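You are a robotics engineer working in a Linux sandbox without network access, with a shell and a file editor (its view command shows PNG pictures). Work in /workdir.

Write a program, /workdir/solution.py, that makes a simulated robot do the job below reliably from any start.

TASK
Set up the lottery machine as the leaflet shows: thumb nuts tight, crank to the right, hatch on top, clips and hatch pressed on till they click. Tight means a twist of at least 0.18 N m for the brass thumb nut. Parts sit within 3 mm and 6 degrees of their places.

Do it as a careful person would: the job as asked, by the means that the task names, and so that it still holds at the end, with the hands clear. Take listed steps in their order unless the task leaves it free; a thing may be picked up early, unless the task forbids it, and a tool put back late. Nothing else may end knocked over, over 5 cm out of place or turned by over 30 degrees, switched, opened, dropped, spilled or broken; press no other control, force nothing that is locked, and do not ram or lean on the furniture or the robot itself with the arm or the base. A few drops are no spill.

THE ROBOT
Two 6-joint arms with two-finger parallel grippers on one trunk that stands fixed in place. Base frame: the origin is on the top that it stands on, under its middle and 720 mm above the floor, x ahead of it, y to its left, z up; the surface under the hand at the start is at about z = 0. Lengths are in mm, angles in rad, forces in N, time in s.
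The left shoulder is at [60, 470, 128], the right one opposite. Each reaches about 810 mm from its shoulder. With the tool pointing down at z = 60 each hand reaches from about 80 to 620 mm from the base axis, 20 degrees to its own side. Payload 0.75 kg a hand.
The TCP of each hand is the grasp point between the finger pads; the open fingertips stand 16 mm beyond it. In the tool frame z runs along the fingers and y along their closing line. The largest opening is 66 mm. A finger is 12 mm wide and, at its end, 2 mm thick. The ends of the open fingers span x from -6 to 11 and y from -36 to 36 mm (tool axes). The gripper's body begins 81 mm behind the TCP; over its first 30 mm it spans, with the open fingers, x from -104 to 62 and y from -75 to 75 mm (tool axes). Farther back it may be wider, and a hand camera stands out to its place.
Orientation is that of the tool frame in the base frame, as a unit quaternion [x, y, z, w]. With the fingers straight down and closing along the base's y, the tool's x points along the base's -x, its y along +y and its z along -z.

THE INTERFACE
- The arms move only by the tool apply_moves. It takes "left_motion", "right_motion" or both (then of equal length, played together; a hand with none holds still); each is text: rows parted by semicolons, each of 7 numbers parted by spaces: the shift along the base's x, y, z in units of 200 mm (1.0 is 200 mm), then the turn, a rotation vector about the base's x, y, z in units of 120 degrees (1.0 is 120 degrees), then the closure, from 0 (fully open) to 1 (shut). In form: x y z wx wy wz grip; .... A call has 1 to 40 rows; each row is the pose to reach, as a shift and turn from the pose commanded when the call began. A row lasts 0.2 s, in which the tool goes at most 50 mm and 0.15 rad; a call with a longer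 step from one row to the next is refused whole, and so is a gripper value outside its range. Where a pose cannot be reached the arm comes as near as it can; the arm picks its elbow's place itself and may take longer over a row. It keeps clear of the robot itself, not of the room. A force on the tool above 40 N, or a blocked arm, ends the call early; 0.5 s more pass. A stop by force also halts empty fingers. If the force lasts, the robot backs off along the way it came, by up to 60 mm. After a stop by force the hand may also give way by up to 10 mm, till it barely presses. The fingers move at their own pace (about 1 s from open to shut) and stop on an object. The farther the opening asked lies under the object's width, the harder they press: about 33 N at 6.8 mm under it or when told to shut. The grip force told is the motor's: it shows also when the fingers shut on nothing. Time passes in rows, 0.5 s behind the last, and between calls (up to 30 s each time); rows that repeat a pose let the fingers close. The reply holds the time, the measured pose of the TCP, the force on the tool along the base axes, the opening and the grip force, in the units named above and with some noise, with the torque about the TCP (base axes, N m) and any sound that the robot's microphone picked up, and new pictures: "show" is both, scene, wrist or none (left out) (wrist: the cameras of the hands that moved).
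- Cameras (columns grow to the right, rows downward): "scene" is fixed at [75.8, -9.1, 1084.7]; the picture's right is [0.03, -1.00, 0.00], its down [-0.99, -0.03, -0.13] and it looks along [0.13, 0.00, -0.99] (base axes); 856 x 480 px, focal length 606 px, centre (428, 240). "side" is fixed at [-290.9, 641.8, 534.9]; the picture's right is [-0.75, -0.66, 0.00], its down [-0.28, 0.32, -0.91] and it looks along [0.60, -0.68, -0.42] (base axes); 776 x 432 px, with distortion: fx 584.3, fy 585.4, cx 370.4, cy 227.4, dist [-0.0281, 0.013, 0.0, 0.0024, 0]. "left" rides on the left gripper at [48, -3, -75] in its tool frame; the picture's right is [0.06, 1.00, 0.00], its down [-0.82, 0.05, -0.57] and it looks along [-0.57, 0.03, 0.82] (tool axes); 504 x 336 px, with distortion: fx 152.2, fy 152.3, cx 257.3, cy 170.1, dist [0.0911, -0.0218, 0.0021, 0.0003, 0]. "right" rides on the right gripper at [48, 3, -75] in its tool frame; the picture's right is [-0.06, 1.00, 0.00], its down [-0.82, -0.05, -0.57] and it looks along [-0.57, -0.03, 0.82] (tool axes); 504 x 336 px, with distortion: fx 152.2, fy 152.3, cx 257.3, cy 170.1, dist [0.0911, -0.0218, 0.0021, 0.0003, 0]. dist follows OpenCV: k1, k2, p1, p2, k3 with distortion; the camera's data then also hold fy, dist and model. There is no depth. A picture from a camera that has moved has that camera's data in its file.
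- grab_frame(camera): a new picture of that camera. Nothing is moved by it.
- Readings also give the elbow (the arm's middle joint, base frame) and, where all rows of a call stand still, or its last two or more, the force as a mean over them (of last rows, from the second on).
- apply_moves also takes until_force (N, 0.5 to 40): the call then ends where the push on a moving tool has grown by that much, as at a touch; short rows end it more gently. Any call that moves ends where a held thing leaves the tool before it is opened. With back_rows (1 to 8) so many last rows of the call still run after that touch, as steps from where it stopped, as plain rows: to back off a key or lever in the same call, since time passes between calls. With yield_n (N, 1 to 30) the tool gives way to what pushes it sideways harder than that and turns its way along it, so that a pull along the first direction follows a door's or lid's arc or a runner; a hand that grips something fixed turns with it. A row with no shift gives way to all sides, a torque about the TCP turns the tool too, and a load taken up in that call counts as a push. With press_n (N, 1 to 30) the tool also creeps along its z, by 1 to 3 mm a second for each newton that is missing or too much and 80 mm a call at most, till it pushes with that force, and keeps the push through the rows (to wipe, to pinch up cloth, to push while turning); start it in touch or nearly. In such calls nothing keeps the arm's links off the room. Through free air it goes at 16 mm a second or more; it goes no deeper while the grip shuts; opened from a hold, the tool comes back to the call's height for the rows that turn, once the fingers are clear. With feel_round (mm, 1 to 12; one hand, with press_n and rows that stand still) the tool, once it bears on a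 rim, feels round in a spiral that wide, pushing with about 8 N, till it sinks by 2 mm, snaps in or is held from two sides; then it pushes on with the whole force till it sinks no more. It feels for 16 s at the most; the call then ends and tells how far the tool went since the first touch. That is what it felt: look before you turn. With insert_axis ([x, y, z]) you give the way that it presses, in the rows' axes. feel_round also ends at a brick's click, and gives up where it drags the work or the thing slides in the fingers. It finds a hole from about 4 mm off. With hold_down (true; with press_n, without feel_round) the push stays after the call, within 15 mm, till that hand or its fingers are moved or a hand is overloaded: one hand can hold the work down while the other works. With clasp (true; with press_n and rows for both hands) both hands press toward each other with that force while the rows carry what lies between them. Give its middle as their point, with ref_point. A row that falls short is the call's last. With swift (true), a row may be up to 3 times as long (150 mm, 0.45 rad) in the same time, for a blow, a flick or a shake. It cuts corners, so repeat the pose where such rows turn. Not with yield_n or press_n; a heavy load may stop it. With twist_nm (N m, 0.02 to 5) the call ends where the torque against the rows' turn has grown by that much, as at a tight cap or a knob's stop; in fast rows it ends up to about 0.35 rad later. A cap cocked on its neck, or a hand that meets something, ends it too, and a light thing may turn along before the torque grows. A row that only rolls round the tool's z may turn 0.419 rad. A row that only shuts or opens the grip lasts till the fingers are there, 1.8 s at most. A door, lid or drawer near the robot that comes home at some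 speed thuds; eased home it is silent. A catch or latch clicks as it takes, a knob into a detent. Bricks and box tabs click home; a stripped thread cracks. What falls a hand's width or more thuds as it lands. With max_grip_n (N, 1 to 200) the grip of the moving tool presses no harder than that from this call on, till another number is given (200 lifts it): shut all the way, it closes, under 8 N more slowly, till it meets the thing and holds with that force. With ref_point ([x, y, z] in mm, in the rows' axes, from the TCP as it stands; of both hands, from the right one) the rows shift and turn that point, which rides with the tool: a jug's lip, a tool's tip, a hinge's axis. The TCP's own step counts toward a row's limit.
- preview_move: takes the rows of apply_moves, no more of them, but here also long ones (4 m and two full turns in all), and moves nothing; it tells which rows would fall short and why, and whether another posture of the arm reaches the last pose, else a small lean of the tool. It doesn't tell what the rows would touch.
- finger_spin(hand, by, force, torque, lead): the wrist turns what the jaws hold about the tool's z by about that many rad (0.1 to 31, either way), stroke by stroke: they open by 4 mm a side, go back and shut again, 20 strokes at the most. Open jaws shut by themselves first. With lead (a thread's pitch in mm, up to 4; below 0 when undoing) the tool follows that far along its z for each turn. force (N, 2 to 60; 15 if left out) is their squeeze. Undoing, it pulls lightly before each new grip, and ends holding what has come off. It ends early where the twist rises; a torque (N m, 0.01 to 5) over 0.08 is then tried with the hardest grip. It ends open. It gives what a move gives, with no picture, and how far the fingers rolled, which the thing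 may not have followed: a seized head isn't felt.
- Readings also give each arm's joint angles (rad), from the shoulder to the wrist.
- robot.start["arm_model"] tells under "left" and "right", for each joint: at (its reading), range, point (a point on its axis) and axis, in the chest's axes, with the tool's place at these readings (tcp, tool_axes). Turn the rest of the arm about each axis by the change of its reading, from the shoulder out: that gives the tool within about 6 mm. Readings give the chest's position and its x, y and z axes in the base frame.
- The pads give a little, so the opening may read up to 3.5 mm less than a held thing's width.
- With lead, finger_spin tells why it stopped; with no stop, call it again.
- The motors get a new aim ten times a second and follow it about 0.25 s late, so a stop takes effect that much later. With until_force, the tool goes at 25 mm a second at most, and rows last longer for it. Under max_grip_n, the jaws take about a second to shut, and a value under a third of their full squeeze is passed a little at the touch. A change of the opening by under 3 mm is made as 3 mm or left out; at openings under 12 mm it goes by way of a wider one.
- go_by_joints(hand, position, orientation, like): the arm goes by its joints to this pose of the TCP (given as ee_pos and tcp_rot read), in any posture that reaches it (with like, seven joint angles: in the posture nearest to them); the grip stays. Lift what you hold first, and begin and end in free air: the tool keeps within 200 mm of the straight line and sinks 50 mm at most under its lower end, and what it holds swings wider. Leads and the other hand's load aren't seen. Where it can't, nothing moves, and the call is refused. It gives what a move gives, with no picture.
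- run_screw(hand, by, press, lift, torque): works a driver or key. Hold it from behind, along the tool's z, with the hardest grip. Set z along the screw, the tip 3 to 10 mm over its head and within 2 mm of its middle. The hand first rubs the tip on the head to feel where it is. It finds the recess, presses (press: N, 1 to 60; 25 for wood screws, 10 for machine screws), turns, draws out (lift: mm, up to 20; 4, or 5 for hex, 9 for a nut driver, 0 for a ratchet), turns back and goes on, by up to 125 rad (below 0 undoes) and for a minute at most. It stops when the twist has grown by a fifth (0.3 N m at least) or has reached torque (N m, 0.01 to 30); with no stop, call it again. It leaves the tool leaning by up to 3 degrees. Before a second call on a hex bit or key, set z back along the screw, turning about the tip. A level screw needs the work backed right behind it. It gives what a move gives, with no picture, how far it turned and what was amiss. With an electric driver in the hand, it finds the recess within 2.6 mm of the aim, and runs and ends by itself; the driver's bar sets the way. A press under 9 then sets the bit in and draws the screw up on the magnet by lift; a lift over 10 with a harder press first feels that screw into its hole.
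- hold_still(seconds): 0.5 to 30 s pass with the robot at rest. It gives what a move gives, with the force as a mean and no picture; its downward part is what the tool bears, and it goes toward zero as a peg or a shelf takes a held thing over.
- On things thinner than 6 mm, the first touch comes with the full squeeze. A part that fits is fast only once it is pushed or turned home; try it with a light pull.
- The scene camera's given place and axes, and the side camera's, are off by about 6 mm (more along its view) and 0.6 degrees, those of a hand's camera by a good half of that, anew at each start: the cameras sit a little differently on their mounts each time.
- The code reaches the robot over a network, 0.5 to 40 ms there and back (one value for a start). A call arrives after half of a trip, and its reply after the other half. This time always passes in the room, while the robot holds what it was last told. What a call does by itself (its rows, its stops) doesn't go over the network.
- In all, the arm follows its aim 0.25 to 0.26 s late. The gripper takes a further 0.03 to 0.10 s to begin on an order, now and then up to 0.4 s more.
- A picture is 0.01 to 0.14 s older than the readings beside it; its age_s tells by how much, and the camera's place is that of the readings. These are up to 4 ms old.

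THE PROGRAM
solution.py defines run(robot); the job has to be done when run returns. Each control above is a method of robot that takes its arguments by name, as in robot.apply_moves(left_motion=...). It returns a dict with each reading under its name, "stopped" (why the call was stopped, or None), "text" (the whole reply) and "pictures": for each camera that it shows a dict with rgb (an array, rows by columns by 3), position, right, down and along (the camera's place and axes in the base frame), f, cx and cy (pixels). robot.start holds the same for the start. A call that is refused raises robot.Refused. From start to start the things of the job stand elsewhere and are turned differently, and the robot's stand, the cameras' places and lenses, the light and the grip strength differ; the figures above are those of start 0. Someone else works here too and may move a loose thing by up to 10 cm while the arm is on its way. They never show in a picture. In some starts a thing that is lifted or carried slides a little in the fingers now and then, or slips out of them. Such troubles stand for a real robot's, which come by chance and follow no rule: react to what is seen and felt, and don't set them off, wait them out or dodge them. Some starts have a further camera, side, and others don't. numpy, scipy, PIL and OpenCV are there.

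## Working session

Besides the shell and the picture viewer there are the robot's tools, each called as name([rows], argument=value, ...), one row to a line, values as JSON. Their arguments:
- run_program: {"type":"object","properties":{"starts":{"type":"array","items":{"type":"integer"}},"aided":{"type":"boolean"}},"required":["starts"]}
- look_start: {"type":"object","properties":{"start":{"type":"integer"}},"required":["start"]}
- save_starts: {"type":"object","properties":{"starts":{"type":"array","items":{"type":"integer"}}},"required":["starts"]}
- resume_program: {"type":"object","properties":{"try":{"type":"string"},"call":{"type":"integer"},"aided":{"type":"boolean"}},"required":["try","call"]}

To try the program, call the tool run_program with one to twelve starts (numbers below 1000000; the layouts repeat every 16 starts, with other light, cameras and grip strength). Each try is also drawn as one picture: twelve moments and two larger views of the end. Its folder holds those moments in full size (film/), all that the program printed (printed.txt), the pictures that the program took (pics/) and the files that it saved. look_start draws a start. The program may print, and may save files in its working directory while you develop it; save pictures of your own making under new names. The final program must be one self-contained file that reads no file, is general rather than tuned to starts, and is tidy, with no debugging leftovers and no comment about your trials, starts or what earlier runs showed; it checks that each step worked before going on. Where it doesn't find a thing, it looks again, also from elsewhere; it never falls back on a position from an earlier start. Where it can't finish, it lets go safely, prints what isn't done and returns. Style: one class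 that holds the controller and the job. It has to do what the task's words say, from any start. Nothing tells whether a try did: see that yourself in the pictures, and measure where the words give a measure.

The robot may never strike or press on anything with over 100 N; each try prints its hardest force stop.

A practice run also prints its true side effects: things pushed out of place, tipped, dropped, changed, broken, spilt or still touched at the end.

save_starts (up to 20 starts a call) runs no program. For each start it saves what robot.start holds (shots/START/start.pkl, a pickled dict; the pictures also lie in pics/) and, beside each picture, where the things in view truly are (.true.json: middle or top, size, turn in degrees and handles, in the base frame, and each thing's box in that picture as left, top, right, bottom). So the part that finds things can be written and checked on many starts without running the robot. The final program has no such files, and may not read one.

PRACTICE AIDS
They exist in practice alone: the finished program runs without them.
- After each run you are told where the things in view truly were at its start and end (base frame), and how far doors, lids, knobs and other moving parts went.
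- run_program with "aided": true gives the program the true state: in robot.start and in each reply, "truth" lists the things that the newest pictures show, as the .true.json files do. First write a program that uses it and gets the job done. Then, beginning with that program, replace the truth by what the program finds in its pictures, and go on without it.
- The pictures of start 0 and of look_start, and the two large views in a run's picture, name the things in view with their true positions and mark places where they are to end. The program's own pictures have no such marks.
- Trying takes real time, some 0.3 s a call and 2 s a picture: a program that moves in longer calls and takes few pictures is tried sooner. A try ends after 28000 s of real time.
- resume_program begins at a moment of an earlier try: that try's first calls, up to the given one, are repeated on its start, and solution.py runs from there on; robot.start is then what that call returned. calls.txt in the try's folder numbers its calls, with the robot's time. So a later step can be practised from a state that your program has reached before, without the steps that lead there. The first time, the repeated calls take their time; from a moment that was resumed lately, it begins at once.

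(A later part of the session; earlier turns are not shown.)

```bash
cd /workdir; ls; wc -l src/*.py dev/*; ls runs | tail -15
```

```text
dev
mk
pics
runs
shots
solution.py
src
start0
tmp
    239 src/a_geo.py
    163 src/b_shapes.py
    275 src/c_vision.py
     54 src/d_arm.py
     90 src/e_kit.py
    234 src/f_motion.py
    271 src/g_sight.py
    157 src/h_plan.py
    398 src/i_steps.py
     71 src/z_dev.py
    196 dev/a_geo.py
     79 dev/bundle.py
    163 dev/c_vision.py
     19 dev/col1.py
     31 dev/col2.py
     19 dev/col3.py
     20 dev/col4.py
      6 dev/crop.py
     21 dev/d1.py
      7 dev/d2.py
      6 dev/d3.py
     17 dev/d4.py
     17 dev/d5.py
     12 dev/d6.py
     11 dev/d7.py
     17 dev/data.py
      8 dev/dump.py
     17 dev/e1.py
     28 dev/e2.py
     26 dev/e3.py
     21 dev/e4.py
     30 dev/e5.py
     22 dev/e6.py
     11 dev/f1.py
     26 dev/f2.py
     41 dev/f3.py
     22 dev/fake.py
     32 dev/g1.py
     21 dev/g2.py
     10 dev/g3.py
     21 dev/k1.py
     19 dev/k2.py
     30 dev/k3.py
      3 dev/lg
     17 dev/mont.py
      0 dev/old
     20 dev/p1.py
     18 dev/p2.py
     16 dev/p3.py
     28 dev/q1.py
      2 dev/r.py
      2 dev/r2.py
     16 dev/r3.py
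     43 dev/reg.py
     96 dev/shapes1.py
     19 dev/show.py
     17 dev/t3.py
     11 dev/t4.py
     51 dev/tools.py
     22 dev/vw.py
     18 dev/x1.py
     18 dev/x2.py
     38 dev/x3.py
     62 dev/x4.py
     96 dev/xlib.py
   3591 total
031_start78
031_start79
032_start79
033_start80
033_start83
033_start84
033_start86
033_start87
033_start89
033_start90
033_start91
033_start92
033_start93
033_start94
033_start95wc: dev/old: Is a directory
```

```bash
cd /workdir; cat src/e_kit.py src/f_motion.py
```

```text
# ---------------------------------------------------------------- what is known of each kind of part
def kind(shape, turns, grips=(), lift=0, key=(0, 0, 0), stop=0.):
    """turns: how many turns about z look alike. grips: point, closing line and width, the usual one first.

    lift: how far the part has to rise to come free of its seat. key: the point that meets the seat first.
    stop: how far above its place it comes to rest until it is pressed or turned."""
    alike = [turn('z', 360 * k / turns) for k in range(turns)]
    return SimpleNamespace(shape=shape, alike=alike, rests=resting_poses(shape, alike)[:None if grips else 1],
                           grips=grips, lift=lift, key=np.array(key, float), stop=stop)


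KINDS = dict(
    plinth=kind(plinth_shape(), 1),
    leaflet=kind(leaflet_shape(), 1),
    holder=kind(box_shape(12, 9, 22), 2),
    upright=kind(upright_shape(), 1, [((-28, 0, 112), 'y', 35.4), ((-28, 0, 85), 'x', 13.8)], 20, (18, 0, 0)),
    nut=kind(nut_shape(), 24, [((0, 0, 12), 'y', 26)], 12, stop=7.),
    dish=kind(dish_shape(), 2, [((0, 0, 16), 'y', 52), ((0, 0, 8), 'y', 52), ((0, 0, 11), 'z', 22)], 7),
    drum=kind(drum_shape(), 1, [((0, y, 70 + z), 'x', 52) for z, y in ngon(50, 8)], 18, (0, 0, 70)),
    clip=kind(clip_shape(), 2, [((0, 0, 14), 'y', 45), ((0, 0, 9), 'y', 45), ((0, 0, 12), 'x', 18)], 6),
    hatch=kind(hatch_shape(), 24, [((0, 0, 22), 'y', 17.6), ((0, 0, 9), 'y', 42)], 7),
    sign=kind(sign_shape(), 2, [((0, 0, 125), 'y', 8), ((0, 0, 80), 'x', 13.6)], 24),
    bell=kind(bell_shape(), 24, [((0, 0, 68), 'y', 14.2)], 7))

# What stands on the table, in the order in which it is looked for: the plainest first.
KIT = 'plinth leaflet drum dish hatch nut nut bell upright upright sign clip clip'.split()
LOOKOUTS = [(x, side * y) for x, y in ((330, 100), (330, 300), (120, 250), (150, 80)) for side in (1, -1)]

# The leaflet's steps: each part's place in the plinth's frame (x to the right, y to the back).
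STEPS = (('upright', flat(-68, 40, TOP, 180)), ('upright', flat(68, 40, TOP, 0)),
         ('nut', shift(-86, 40, TOP + 8)), ('nut', flat(86, 40, TOP + 8, 180)),
         ('dish', shift(0, -58, TOP)), ('drum', shift(0, 40, TOP + 42)),
         ('clip', flat(-40, 40, TOP + 119, 180)), ('clip', shift(40, 40, TOP + 119)),
         ('hatch', shift(0, 40, TOP + 175)), ('sign', shift(-90, -54, TOP)), ('bell', shift(86, -54, TOP)))

SNAPS = ('clip', 'hatch')                                   # these are pressed on until they click
BIAS = dict(clip=shift(.6))                                 # the clips have to miss the drum's hubs

# The axle is not quite round: the drum stays upright only if it is left leaning a little on the slots' back.
WEDGED = shift(0, 3, 68) @ turn('x', -1.2) @ shift(z=-70)

# How far a pose is expected to be off: of a thing that stands, and of one in the hand (about the pads).
STANDING, IN_HAND = spread(3, 3, 1, .3, .3, 1), spread(2.5, .7, 2.5, .7, 3, .7)

BOARD = 8.                                                  # the thickness of the parts' boards
BACK = 45.                                                  # from how far back the hand comes up to a grip
SWING = 22                                                  # how far the hand can roll either way beside an upright
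FIXTURES = [(column_shape((52, 0, 700)), HERE)] + [
    (column_shape((112, 0, 25), (68, 25, 170)), shift(60, y)) for y in (-470, 470)]


@lru_cache(None)
def grips(name, spare):
    """The tool's poses in a part's frame, with their widths, that keep the rest of the hand off the part.

    The spare ones, some of them shallow, are for a part that has fallen over."""
    part, found = KINDS[name], []
    for point, line, width in part.grips[:None if spare else 1]:
        across = shift(*point) @ dict(x=turn('z', 90), y=HERE, z=turn('x', 90))[line]
        for flip in (0, 180)[:1 + (len(part.alike) == 1 or line == 'z')]:
            for tilt in range(-180, 180, 15) if spare else range(-130, 131, 10):
                grip = across @ turn('z', flip) @ turn('y', tilt) @ DOWN @ shift(*-PAD)
                if gap_between(hand_shape(min(OPEN, width + 12)), grip, part.shape, HERE, 5) > 4:
                    found += [(grip @ shift(z=-short), width) for short in (0, 4)[:1 + spare]]
    return found


def steady(shape, rest):
    """Whether a shape that is set down in this resting pose will stay so."""
    corners, middle = put(rest, shape.corners), put(rest, shape.centroid)
    feet = corners[corners[:, 2] < .5, :2]
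    sides = ConvexHull(np.vstack([feet + d for d in ngon(.1, 3)])).equations
    return -(sides[:, :2] @ middle[:2] + sides[:, 2]).max() > .12 * middle[2]


def new_thing(name, T=None):
    """place: where on the plinth a part has been set. tumbled: whether it may lie any way up."""
    return SimpleNamespace(kind=name, shape=KINDS[name].shape, T=T, place=None, tumbled=False)


def as_text(rows):
    return ';'.join(' '.join(f'{x:.6f}' for x in row) for row in rows)


def need(condition, trouble):
    if not condition:
        raise RuntimeError(trouble)
    return condition


class Job:
    """Controls both arms and sets up the machine."""

    def __init__(self, robot):
        self.robot, self.reply = robot, robot.start
        self.rng = np.random.default_rng(1)
        self.things = [new_thing(name) for name in KIT]
        self.plinth, self.drum = (self.things[KIT.index(name)] for name in ('plinth', 'drum'))
        self.spots, self.tried, self.clicked = [], [], False
        self.arms = [self.new_arm('left', 470), self.new_arm('right', -470)]

    # ------------------------------------------------------------ moving
    def new_arm(self, name, y):
        """The true joints are the read ones plus zero, and turn about base; shoulder is the base as read."""
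        U, _, V = np.linalg.svd(CAMERAS[name][:3, :3])
        arm = SimpleNamespace(name=name, side=np.sign(y), shoulder=np.array([60., y, 128]), zero=np.zeros(6),
                              mount=pose(CAMERAS[name][:3, 3], U @ V), width=OPEN, slack=SLACK.copy(),
                              doubt=np.diag(np.r_[np.zeros(6), .4 * SLACK] ** 2), held=None, hold=None, span=0.)
        v = new_view(self.robot.start['pictures'][name])
        arm.base, arm.lens = arm.shoulder.copy(), SimpleNamespace(size=v.size, f=v.f, c=v.c, dist=v.dist)
        self.guess_command(arm)
        return arm

    def partner(self, arm):
        return self.arms[arm is self.arms[0]]

    def read(self, arm, what):
        return np.array(self.reply[f'{arm.name}_{what}'], float)

    def read_pose(self, arm):
        return pose(self.read(arm, 'ee_pos'), Rotation.from_quat(self.read(arm, 'tcp_rot')).as_matrix())

    def joints(self, arm):
        T = self.read_pose(arm)
        while (q := solve(arm.shoulder, T)) is None:
            T[:3, 3] -= unit(T[:3, 3] - HAND * T[:3, 2] - arm.shoulder)
        return q + arm.zero

    def tool(self, arm, q=None):
        return chain(arm.base, self.joints(arm) if q is None else q)[-1]

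    def reach(self, arm, T, spare=0.):
        """The true joint angles for this pose of the tool, or None."""
        q = solve(arm.base, T)
        if q is not None and (q - arm.zero > LOWEST + spare).all() and (q - arm.zero < HIGHEST - spare).all():
            return q

    def send(self, arm, commands, **options):
        """Plays commanded joint angles as rows, cut to the allowed size. Tells whether all of them were played."""
        poses = [arm.command]
        for q in commands:
            A, B = poses[-1], chain(arm.shoulder, q - arm.zero)[-1]
            n = int(max(norm((B - A)[:3, 3]) / 48, norm(rotvec(B @ inv(A))) / .145)) + 1
            poses += [between(A, B, (k + 1) / n) for k in range(n)]
        poses = poses[1:] or poses
        while poses:
            rows = []
            while len(rows) < min(40, len(poses)) and norm(rotvec(poses[len(rows)] @ inv(arm.command))) < 2.8:
                rows.append((poses[len(rows)], arm.width))
            if not self.play(arm, rows, **options):
                return False
            poses = poses[len(rows):]
        return True

    def row(self, arm, T, width=OPEN):
        return np.r_[(T - arm.command)[:3, 3] / 200, rotvec(T @ inv(arm.command)) / np.radians(120), 1 - width / OPEN]

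    def play(self, arm, rows, **options):
        """One call, whose rows are pairs of a commanded pose and an opening."""
        text = as_text([self.row(arm, *row) for row in rows])
        self.reply = self.robot.apply_moves(**{f'{arm.name}_motion': text}, **options)
        arm.command, arm.width = rows[-1]
        self.clicked |= 'snap' in self.reply['text']
        if self.reply['stopped'] or 'out of reach' in self.reply['text']:
            self.guess_command(arm)
            return False
        return True

    def glide(self, arm, path, free=True, **options):
        """Moves through true joint angles, a row each, leading each joint by what its friction takes."""
        start = self.joints(arm)
        ways = np.clip(np.diff([start] + list(path), axis=0) * LEVER / .25, -1, 1)
        far = norm((path[-1] - start) * LEVER)
        self.doubt_command(arm, .2 + .003 * far, .03 + .0005 * far)
        sags = [sag(q) for q in path]
        commands = [q - low + (arm.slack + .28 * np.abs(low)) * way for q, low, way in zip(path, sags, ways)]
        done = self.send(arm, commands + commands[-1:] + [path[-1] - sags[-1]], **options)
        if done and free:
            self.learn(arm, path[-1], ways[-1])
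        return done

    def learn(self, arm, q, way):
        """A Kalman step: what a move in free air fell short by tells the true command and the joints' friction."""
        T = self.tool(arm, q)
        J = jacobian(arm.base, q, T[:3, 3])
        to_joints = np.linalg.inv(np.r_[J[:3], T[:3, :3].T @ J[3:]])
        moved = np.abs(way) > .9
        H = np.c_[-to_joints, np.diag(way)][moved]
        noise = (.5 * to_joints[:, :3] @ to_joints[:, :3].T + 4e-6 * np.eye(6))[moved][:, moved]
        gain = arm.doubt @ H.T @ np.linalg.inv(H @ arm.doubt @ H.T + noise)
        x = gain @ np.clip(q - self.joints(arm), -.04, .04)[moved]
        arm.doubt -= gain @ H @ arm.doubt
        arm.command = pose(x[:3]) @ arm.command @ screw(np.r_[0, 0, 0, x[3:6]])
        arm.slack = np.clip(arm.slack + x[6:], 0, 2.5 * SLACK)

    def doubt_command(self, arm, mm, degrees):
        arm.doubt[:6, :6] += np.diag(spread(*[mm] * 3, *[degrees] * 3) ** 2)

    def guess_command(self, arm):
        q = self.joints(arm)
        arm.command = chain(arm.shoulder, q - sag(q) - arm.zero)[-1]
        self.doubt_command(arm, 5, 1)

    def straight(self, arm, goal, pace=12., **options):
        """Moves the tool straight to a pose, at pace mm a row."""
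        start = self.tool(arm)
        n = int(max(norm((goal - start)[:3, 3]), 200 * norm(rotvec(goal @ inv(start)))) / pace) + 1
        path = [solve(arm.base, between(start, goal, (k + 1) / n)) for k in range(n)]
        return all(q is not None for q in path) and self.glide(arm, path, **options)

    def miss(self, arm, goal, points):
        """How far points that ride with the tool are from where the goal would put them."""
        return norm(put(self.tool(arm), points) - put(goal, points)).max()

    def settle(self, arm, goal, points=(PAD,), within=.6, tries=4):
        for _ in range(tries):
            if self.miss(arm, goal, points) < within:
                return True
            self.straight(arm, goal)
        return self.miss(arm, goal, points) < within

    def set_fingers(self, arm, width, **options):
        arm.width = float(np.clip(width, 0, OPEN))
        self.send(arm, [], **options)
        return self.read(arm, 'grip_width')

    # ------------------------------------------------------------ keeping clear
    def obstacles(self, *but):
        return [(t.shape, t.T) for t in self.things
                if t.T is not None and not any(t is other for other in but + tuple(arm.held for arm in self.arms))]

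    def links(self, arm, q, width):
        frames = chain(arm.base, q)
        return [(hand_shape(round(float(width))), frames[6]), (LIMB, frames[3])]

    def surroundings(self, arm, *but):
        other = self.partner(arm)
        return self.obstacles(*but) + FIXTURES + self.links(other, self.joints(other), OPEN)

    def room(self, movers, others, limit, floor=BOARD):
        """The least room that the movers have to the floor and the others, or the limit where that is less."""
        for shape, T in movers:
            limit = min(limit, lowest(shape, T) - floor)
            for other in others:
                limit = gap_between(shape, T, *other, limit)
        return limit

    def movers(self, arm, q):
        links = self.links(arm, q, arm.span if arm.held else arm.width)
        return links + ([(arm.held.shape, links[0][1] @ arm.hold)] if arm.held else [])

    def way_out(self, arm, q, others, margin, spare=.02):
        """The shortest straight way from a tight spot into free air, in steps of 10 mm; only q where there is none."""
        T, room = self.tool(arm, q), self.room(self.movers(arm, q), others, margin)
        axes = (HERE if self.plinth.T is None else self.plinth.T)[:3, :3]
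        directions = [(0, 0, 1), -T[:3, 2]] + [unit(axes @ (*d, up)) for up in (2, 1, .2) for d in ngon(1, 8)]
        ways = [(np.array(d), [q], room) for d in directions]
        while room < margin and ways and len(ways[0][1]) < 15:
            d, way, before = ways.pop(0)
            step = self.reach(arm, pose(10 * len(way) * d) @ T, spare)
            now = -np.inf if step is None else self.room(self.movers(arm, step), others, margin)
            if now >= margin:
                return way + [step]
            if now > min(before, 12) - 1:
                ways.append((d, way + [step], max(before, now)))
        return [q]

    def route(self, arm, start, goal, others, margin):
        """Corners of a free way in joint space, found by growing a tree from each end."""
        ends = [(q, min(margin, self.room(self.movers(arm, q), others, margin) - 1.5)) for q in (start, goal)]

        def free(q):
            need = min([margin] + [room + .12 * max(0, norm((q - end) * LEVER) - 6) for end, room in ends])
            return self.room(self.movers(arm, q), others, need) >= need

        def clear(a, b):
            steps = np.linspace(a, b, int(norm((b - a) * LEVER) / 18) + 3)[1:]
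            return all(free(steps[k]) for k in np.argsort([f'{k:08b}'[::-1] for k in range(len(steps))]))

        trees = [[[start]], [[goal]]]
        way = [start, goal] if clear(start, goal) else None
        for k in range(600):
            if way:
                break
            mine, theirs = trees[k % 2], trees[1 - k % 2]
            branch = mine[self.rng.integers(len(mine))]
            q = branch[-1] + self.rng.normal(size=6) * self.rng.uniform(10, 70) / LEVER
            q[1] -= self.rng.uniform(0, .3)
            q = np.clip(q, LOWEST + .05 + arm.zero, HIGHEST - .05 + arm.zero)
            if clear(branch[-1], q):
                mine.append(branch + [q])
                for other in sorted(theirs, key=lambda b: self.tool(arm, b[-1])[2, 3])[-2:] + theirs[:1]:
                    if not way and clear(q, other[-1]):
                        way = (mine[-1] + other[::-1])[::1 - 2 * (k % 2)]
        k = 0
        while way and k < len(way) - 2:
            if clear(way[k], way[k + 2]):
                del way[k + 1]
            else:
                k += 1
        return way

    def travel(self, arm, goal, margin=22., pace=36.):
        """Goes to true joint angles round whatever is in the way, easing off at each corner."""
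        others = self.surroundings(arm)
        for margin in (margin, margin / 2):
            path, approach = (self.way_out(arm, q, others, margin * .7) for q in (self.joints(arm), goal))
            way = self.route(arm, path[-1], approach[-1], others, margin)
            if way:
                break
        else:
            return False
        for a, b in zip(way, way[1:]):
            length = max(norm((b - a) * LEVER), 300 * norm(b[3:] - a[3:]))
            n = int(length / pace) + 3
            speed = np.minimum(np.minimum(np.arange(1, n + 1), np.arange(n, 0, -1)) / 2.5, 1)
            path += list(a + np.outer(np.cumsum(speed) / speed.sum(), b - a))
        return self.glide(arm, path[1:] + approach[-2::-1])

    def park(self, arm):
        goal = self.reach(arm, shift(330, arm.side * 560, 300) @ DOWN)
        return norm((goal - self.joints(arm)) * LEVER) < 40 or self.travel(arm, goal)
```

```bash
cd /workdir; cat src/i_steps.py
```

```text
    # ------------------------------------------------------------ picking up and setting down
    def go(self, arm, T):
        q = self.reach(arm, T)
        need(q is not None and self.travel(arm, q), f'the {arm.name} hand did not get through')

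    def move(self, arm, T, pace=8., **options):
        need(self.straight(arm, T, pace, **options), f'the {arm.name} hand was stopped')

    def close_on(self, arm, width):
        self.set_fingers(arm, 0)
        arm.span = self.set_fingers(arm, 0) if self.read(arm, 'finger_force') < 15 else self.read(arm, 'grip_width')
        self.doubt_command(arm, 1.5, .3)
        return abs(arm.span + 1 - width) < 4.5

    def holds(self, arm):
        return arm.held is not None and abs(self.read(arm, 'grip_width') - arm.span) < 4

    def check_hold(self, arm, v):
        need(self.holds(arm) and self.see_held(arm, v).score > .15, f'the {arm.held.kind} does not sit in the hand')

    def grasp(self, part, stance):
        """Looks at the part from just before the grip, and closes the fingers on it."""
        arm, pick = stance.arm, self.picking(part, stance)
        self.park(self.partner(arm))
        for _ in range(4):
            arm.width = min(OPEN, stance.width + 24)
            self.go(arm, need(pick, f'the {part.kind} cannot be gripped as planned').tool @ shift(z=-BACK))
            v = self.look(arm)
            if part.place is None:
                need(self.spot(v, part), f'the {part.kind} is not where it was')
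            else:
                self.see_seat(v, 'hatch')
            pick = self.picking(part, stance)
            if pick and self.miss(arm, pick.tool @ shift(z=-BACK), [PAD, (0, 40, 0)]) < 10:
                break
        else:
            need(False, f'the {part.kind} is seen in another place at each look')
        arm.width = min(OPEN, stance.width + 14)
        self.move(arm, pick.tool @ shift(z=-BACK + 12))
        self.move(arm, pick.tool)
        self.settle(arm, pick.tool, within=1.3, tries=2)
        if not self.close_on(arm, stance.width):
            self.withdraw(arm, stance.width)
            need(False, f'the fingers did not close on the {part.kind}')
        arm.held, arm.hold = part, inv(self.tool(arm)) @ part.T @ pick.turn

    def take(self, part, stance):
        """Picks the part up and sees how it sits in the hand. Where it stood there is now room to set things down."""
        self.grasp(part, stance)
        foot = lowest(part.shape, part.T)
        if part.kind == 'sign' and tilt_of(part.T) < 10 and foot < TOP - 5:
            self.things.append(new_thing('holder', part.T))
        elif tilt_of(part.T) < 3 and foot < TOP - 5:
            self.spots.append((part.shape.radius, (*put(part.T, part.shape.centroid)[:2], foot)))
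        self.move(stance.arm, shift(z=30) @ self.tool(stance.arm))
        self.check_hold(stance.arm, self.look(stance.arm))
        part.tumbled = False

    def withdraw(self, arm, width):
        if arm.held:
            arm.held.T, arm.held = self.tool(arm) @ arm.hold, None
        self.set_fingers(arm, width + 13)
        self.doubt_command(arm, 1.5, .3)
        self.straight(arm, self.tool(arm) @ shift(z=-BACK), 8)

    def set_down(self, arm, T):
        """Lowers the held part at this pose until it bears, and lets go."""
        self.go(arm, shift(z=30) @ T @ inv(arm.hold))
        if self.holds(arm):
            self.see_held(arm, self.look(arm))
        goal = T @ inv(arm.hold)
        self.settle(arm, shift(z=14) @ goal, within=1.)
        for up in range(7, -12, -3):
            self.move(arm, shift(z=up) @ goal, 3, free=False)
            if (above := (self.tool(arm) - goal)[2, 3]) > up + 2.5:
                self.move(arm, shift(z=above) @ goal, 3, free=False)
                break
        self.withdraw(arm, arm.span)

    # ------------------------------------------------------------ setting a part in its place
    def place(self, name, rel):
        """Where a part belongs; the hatch goes with the drum."""
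        return self.drum.T @ shift(z=133) if name == 'hatch' else self.plinth.T @ rel

    def height(self, arm, place):
        """How far the held part is above its place."""
        key = KINDS[arm.held.kind].key
        return put(inv(place) @ self.tool(arm) @ arm.hold, key)[2] - key[2]

    def aim(self, arm, rel, way, up, aside=(0, 0)):
        """The tool's pose that has the held part so far above its place, turned the given way."""
        name = arm.held.kind
        return self.place(name, rel) @ BIAS.get(name, HERE) @ shift(*aside, up) @ way @ inv(arm.hold)

    def hover(self, arm, rel):
        """Carries the held part over its place. Gives the way in which it is turned there."""
        part = arm.held
        stance = need(self.placing(arm, part, self.place(part.kind, rel), inv(arm.hold), arm.span), 'the grip does not suit')
        self.go(arm, shift(z=KINDS[part.kind].lift + 12) @ stance.tool)
        return stance.turn

    def line_up(self, arm, rel, way, aside):
        """Brings the held part by sight to just above its seat."""
        name = arm.held.kind
        for _ in range(5):
            v = self.look(arm)
            self.check_hold(arm, v)
            self.see_seat(v, name)
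            goal, key = self.aim(arm, rel, way, KINDS[name].lift + 3, aside), [put(arm.hold, KINDS[name].key)]
            off = self.miss(arm, goal, key)
            if off > 22 or norm(rotvec(inv(goal) @ self.tool(arm))) > .09:
                way = self.hover(arm, rel)
            elif self.settle(arm, goal, key, .7) and off < 3 or off < 1.6:
                break
        return way

    def lower(self, arm, rel, way, aside):
        """Lowers the held part; where it catches on the seat's rim, feels for the hole. Tells whether it went in."""
        part, place = KINDS[arm.held.kind], self.place(arm.held.kind, rel)
        for up in [*np.arange(part.lift - 6, part.stop - 1, -7), part.stop - 3]:
            self.move(arm, self.aim(arm, rel, way, up, aside), 3, free=False)
            if self.height(arm, place) > max(up + 3.4, part.stop + 3) and not self.clicked:
                if arm.held.kind not in SNAPS and abs(self.height(arm, place) - part.lift) < 3.5:
                    down = -(self.read_pose(arm) @ inv(self.tool(arm)) @ place)[:3, 2]
                    self.send(arm, [], press_n=6, feel_round=3, insert_axis=down.tolist())
                    self.guess_command(arm)
                return self.height(arm, place) < part.stop + 3
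        return True

    def press_home(self, arm, rel, way, aside):
        """Brings the held part to bear and pushes it toward its place, harder step by step, until there is a click."""
        place, up = self.place(arm.held.kind, rel), -3
        while not self.clicked and up > -12 and self.height(arm, place) < up + 1.5:
            up -= 3
            self.move(arm, self.aim(arm, rel, way, up, aside), 3, free=False)
        q = solve(arm.base, self.aim(arm, rel, way, self.height(arm, place), aside))
        lead = -place[:3, 2] @ jacobian(arm.base, q, put(place, (0, 0, 7)))[:3] / 1000 / STIFFNESS
        for force in range(10, 48, 4):
            if self.clicked or not self.send(arm, [q - sag(q) + lead * force] * 2):
                break
        self.send(arm, [q - sag(q) + lead] * 2)
        return self.clicked

    def set_in(self, arm, rel):
        """Sets the held part in its place; where it jams or does not click, lifts it and tries anew."""
        name, way = arm.held.kind, self.hover(arm, rel)
        for attempt in range(5):
            aside = ngon(1, 3)[attempt % 3] * (attempt > 1)
            way, self.clicked = self.line_up(arm, rel, way, aside), False
            if self.lower(arm, rel, way, aside) and (name not in SNAPS or self.press_home(arm, rel, way, aside)):
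                return
            self.move(arm, self.aim(arm, rel, way, KINDS[name].lift + 5, aside), 4, free=False)
        need(False, f'the {name} does not go in')

    def sits(self, arm, part):
        """Looks whether the part that the hand has just let go is in its place."""
        v = self.look(arm)
        self.see_machine(v)
        if part is self.drum:
            return self.see_drum(v) and norm(put(part.T - self.plinth.T @ part.place, (0, 0, 70))) < 3
        place = self.plinth.T @ part.place
        part.T = min((place @ A for A in KINDS[part.kind].alike), key=lambda T: norm(rotvec(inv(T) @ part.T)))
        return self.see_part(v, part, spread(2, 2, 1.5, 2, 2, 2)) and self.alike(part, part.T, place, 3.3, 6)

    def join(self, host, part):
        """From here on the part counts as a piece of its host."""
        T = part.place if host is self.plinth else shift(z=133)
        host.shape = merge([(host.shape, HERE), (part.shape, T)])
        self.things = [thing for thing in self.things if thing is not part]

    def bring(self, name, rel):
        """Picks up a part of this kind in a grip that suits its place, by way of stopovers if need be."""
        for _ in range(4):
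            place = self.place(name, rel)
            parts = [t for t in self.things if t.kind == name and t.place is None and t.T is not None]
            need(parts, f'no {name} is in sight')
            part, stance, final = self.plan(sorted(parts, key=lambda t: norm((t.T - place)[:3, 3])), place)
            self.take(part, stance)
            if final:
                return stance.arm
            self.set_down(stance.arm, stance.tool @ inv(stance.grip))
        need(False, f'the {name} cannot be got into a grip that suits')

    def mount(self, name, rel):
        """Fetches a part and puts it on the machine."""
        arm = self.bring(name, rel)
        part = arm.held
        self.set_in(arm, rel)
        if name == 'nut':
            first, *_, last = self.swing(arm, self.plinth.T @ rel)
            self.roll(arm, (-last, 0, 0), (-last, 0, 0), (0, 0, 0), (-first, 0, 0), (-first, 0, 0))
            part.T, part.place, arm.held = self.plinth.T @ rel @ shift(z=KINDS[name].stop), rel, None
            return self.set_fingers(arm, 34)
        if name == 'drum':
            self.wedge(arm, rel)
        self.withdraw(arm, arm.span)
        part.place = rel
        if name in SNAPS:
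            part.T = self.place(name, rel)
        elif not self.sits(arm, part):
            part.place = None
            need(False, f'the {name} does not sit in its place')
        if name in ('upright', 'hatch'):
            self.join(self.plinth if name == 'upright' else self.drum, part)

    # ------------------------------------------------------------ the nuts
    def nut_stance(self, T, angle):
        return T @ turn('z', angle) @ shift(1.5, 0, 22) @ DOWN

    def swing(self, arm, seat):
        """The angles at which the arm can hold a nut on this seat."""
        return [a for a in range(-SWING, SWING + 1) if self.reach(arm, self.nut_stance(seat, a), .03) is not None]

    def roll(self, arm, *rows):
        """Each row gives a clockwise roll about the fingers, a push along them and an opening. Gives the last twist."""
        done = self.play(arm, [(arm.command @ turn('z', angle) @ shift(z=push), width) for angle, push, width in rows])
        return -self.read(arm, 'moment') @ self.read_pose(arm)[:3, 2] if done else np.inf

    def centre_on(self, arm, nut, angle):
        """Looks at the nut on its stud and brings the open fingers round it. Gives its height and the tool's pose."""
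        self.set_fingers(arm, 34)
        for _ in range(3):
            v = self.look(arm)
            self.see_seat(v, 'nut')
            need(self.see_part(v, nut, spread(1, 1, 2, 2, 2, .1)), 'the nut is not on its stud')
            seat = self.plinth.T @ nut.place
            x, y, up = put(inv(seat), put(nut.T, (0, 0, 12))) - (0, 0, 12)
            if np.hypot(x, y) > 3.5 or up > 11:
                nut.place = None
                need(False, 'the nut is not on its stud')
            goal = self.nut_stance(seat @ shift(x, y, max(up, 0)), angle)
            off = self.miss(arm, goal, [PAD])
            self.settle(arm, goal, [PAD, (0, 30, -60)], 1., 3)
            if off < 4:
                break
        return up, goal

    def run_down(self, arm, nut, running):
        """Turns the nut in strokes, which the upright keeps short, until it will not follow. Notes the strokes' twists."""
        for _ in range(20):
            first, *_, last = self.swing(arm, self.plinth.T @ nut.place)
            up, goal = self.centre_on(arm, nut, first)
            half = (first - last) / 2
            push = 3. * (up > KINDS['nut'].stop - 1.6)
            for _ in range(7):
                back = [(0, 0, 33), (half, 0, 33), (2 * half, 0, 33), (2 * half, 0, 33), (2 * half, 0, 22)]
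                ahead = [(2 * half, push, 22)] * bool(push) + [(half, push, 22), (0, push, 22), (0, push, 22)]
                twist = self.roll(arm, *back, *ahead)
                walked = norm((put(self.tool(arm), PAD) - put(goal, PAD))[:2])
                if push and twist < np.inf:
                    self.roll(arm, (0, 0, 33), (0, -push, 33))
                if up < 2.5 and (twist > np.median(running) + .15 or walked > 3):
                    return
                running.append(min(twist, .3))
                if walked > 2.3 or twist == np.inf:
                    break

    def tighten(self, arm, nut, running):
        """Turns on in the hardest grip, by small steps, until the twist has risen well past what is asked for."""
        angles = self.swing(arm, self.plinth.T @ nut.place)[2:-4]
        up, _ = self.centre_on(arm, nut, angles[-1])
        need(self.close_on(arm, 26), 'the fingers did not close on the nut')
        start, turned, rise, most = self.tool(arm), 0., 0., 0.
        while most < .28 and turned < len(angles) - 2 and self.miss(arm, start, [PAD]) < 3:
            step = 2.2 if rise < .07 else .7
            rise = self.roll(arm, (step, 0, 0), (step, 0, 0)) - running
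            turned, most = turned + step, max(most, rise)
            need(rise < np.inf, 'the hand was stopped at the nut')
        self.roll(arm, (-1, 0, 0), (-1, 0, 34))
        return most > .22 and up < 1.5

    def screw_down(self, nut):
        """Runs the nut down its stud and tightens it."""
        seat = self.plinth.T @ nut.place
        arm = min(self.arms, key=lambda a: self.miss(a, self.nut_stance(seat, 0), [PAD]))
        if self.miss(arm, self.nut_stance(seat, 0), [PAD]) > 20:
            grip = inv(seat) @ self.nut_stance(seat, 0)
            stances = [self.placing(a, nut, seat, grip, 26) for a in self.arms]
            arm = min(need([s for s in stances if s], 'the nut is out of reach'), key=lambda s: s.cost).arm
            self.park(self.partner(arm))
            arm.width = 34
            self.go(arm, shift(z=BACK) @ seat @ grip)
        running = [.13]
        for _ in range(4):
            self.run_down(arm, nut, running)
            if self.tighten(arm, nut, np.median(running)):
                self.move(arm, self.nut_stance(self.plinth.T @ nut.place, 0))
                return self.withdraw(arm, 23)
        need(False, 'the nut does not get tight')

    # ------------------------------------------------------------ the drum
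    def wedge(self, arm, rel):
        self.move(arm, self.plinth.T @ rel @ WEDGED @ inv(arm.hold), 3, free=False)

    def right_drum(self):
        """Turns the drum back where it has rolled, until it is seen to stay with its hatch on top."""
        for _ in range(8):
            place = self.plinth.T @ self.drum.place
            stances = [s for s in self.placings(self.drum, place) if self.picking(self.drum, s) and self.allowed(s)]
            stance = need(stances, 'the drum is out of reach')[0]
            arm = stance.arm
            self.park(self.partner(arm))
            arm.width = OPEN
            self.go(arm, stance.tool @ shift(z=-BACK))
            self.robot.hold_still(seconds=4)
            self.see_seat(self.look(arm), 'hatch')
            if tilt_of(inv(self.plinth.T) @ self.drum.T) < 3:
                return
            if self.picking(self.drum, stance):
                self.grasp(self.drum, stance)
                arm.hold = inv(self.tool(arm)) @ self.in_slots()
                self.wedge(arm, self.drum.place)
                self.withdraw(arm, arm.span)
        need(False, 'the drum does not stay upright')

    # ------------------------------------------------------------ the job
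    def survey(self):
        """Finds the things, and learns how each arm truly stands to the plinth."""
        for arm in self.arms:
            self.park(arm)
        self.review()
        self.look_around([thing for thing in self.things if thing.T is None])
        need(self.plinth.T is not None, 'the plinth is not in sight')
        for arm in self.arms:
            for _ in range(3):
                before, done = self.plinth.T, self.calibrate(arm)
                self.park(arm)
                self.review()
                if done and self.plinth.T is before:
                    break
            else:
                need(False, f'the {arm.name} hand does not make out the plinth')

    def recover(self, name, closely):
        """Frees the hands after a trouble, and finds out where the machine and the parts of this kind now are."""
        for arm in self.arms:
            part = arm.held
            self.set_fingers(arm, 0 if part else max(arm.width, self.read(arm, 'grip_width') + 10))
            if part and part.place is not None:
                self.withdraw(arm, arm.span)
            elif part and not self.holds(arm):
                T = self.tool(arm) @ arm.hold
                part.T, part.tumbled, arm.held = shift(z=-lowest(part.shape, T)) @ T, True, None
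            self.park(arm)
        seen = [thing for thing in self.review() if thing is self.plinth or not closely]
        self.look_around([t for t in self.things if (t.kind == name or t is self.plinth) and t.place is None
                          and not any(t is other for other in seen + [arm.held for arm in self.arms])])
        for arm in self.arms:
            if arm.held:
                self.put_away(arm)

    def put_away(self, arm):
        part = arm.held
        self.see_held(arm, self.look(arm))
        hold = SimpleNamespace(arm=arm, grip=inv(arm.hold), width=arm.span, cost=0)
        stance = next(filter(None, (self.stopover(part, [hold], rest) for rest in self.steady_rests(part))), None)
        self.set_down(arm, need(stance, f'there is no room to set the {part.kind} down').tool @ arm.hold)
        self.park(arm)

    def persist(self, name, work):
        """Does a piece of work; after a trouble, sorts things out and does it anew. Tells whether it got done."""
        self.tried = []
        for attempt in range(9):
            try:
                if attempt:
                    self.recover(name, attempt % 2 == 0)
                work()
                return True
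            except (RuntimeError, ValueError, IndexError, self.robot.Refused) as trouble:
                print(f'{name}: {trouble}')
                self.tried += [self.tool(arm) for arm in self.arms]
        return False

    def step(self, name, rel):
        def part():
            return next((thing for thing in self.things if thing.place is rel), None)

        if not part():
            self.review()
            self.mount(name, rel)
        if name == 'nut':
            self.screw_down(part())

    def stand_back(self):
        need(not any(arm.held for arm in self.arms), 'a hand is not free')
        need(all([self.park(arm) for arm in self.arms]), 'a hand is not clear')

    def run(self):
        work, right_drum = [('survey', self.survey)], [('drum', self.right_drum)]
        for name, rel in STEPS:
            step = [(name, partial(self.step, name, rel))]
            work += right_drum + step + right_drum if name == 'hatch' else step + right_drum * (name in ('drum', 'bell'))
        while work and self.persist(*work[0]):
            del work[0]
        self.persist('hands', self.stand_back)
        if work:
            print('Not done:', ', '.join(name for name, _ in work))
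```

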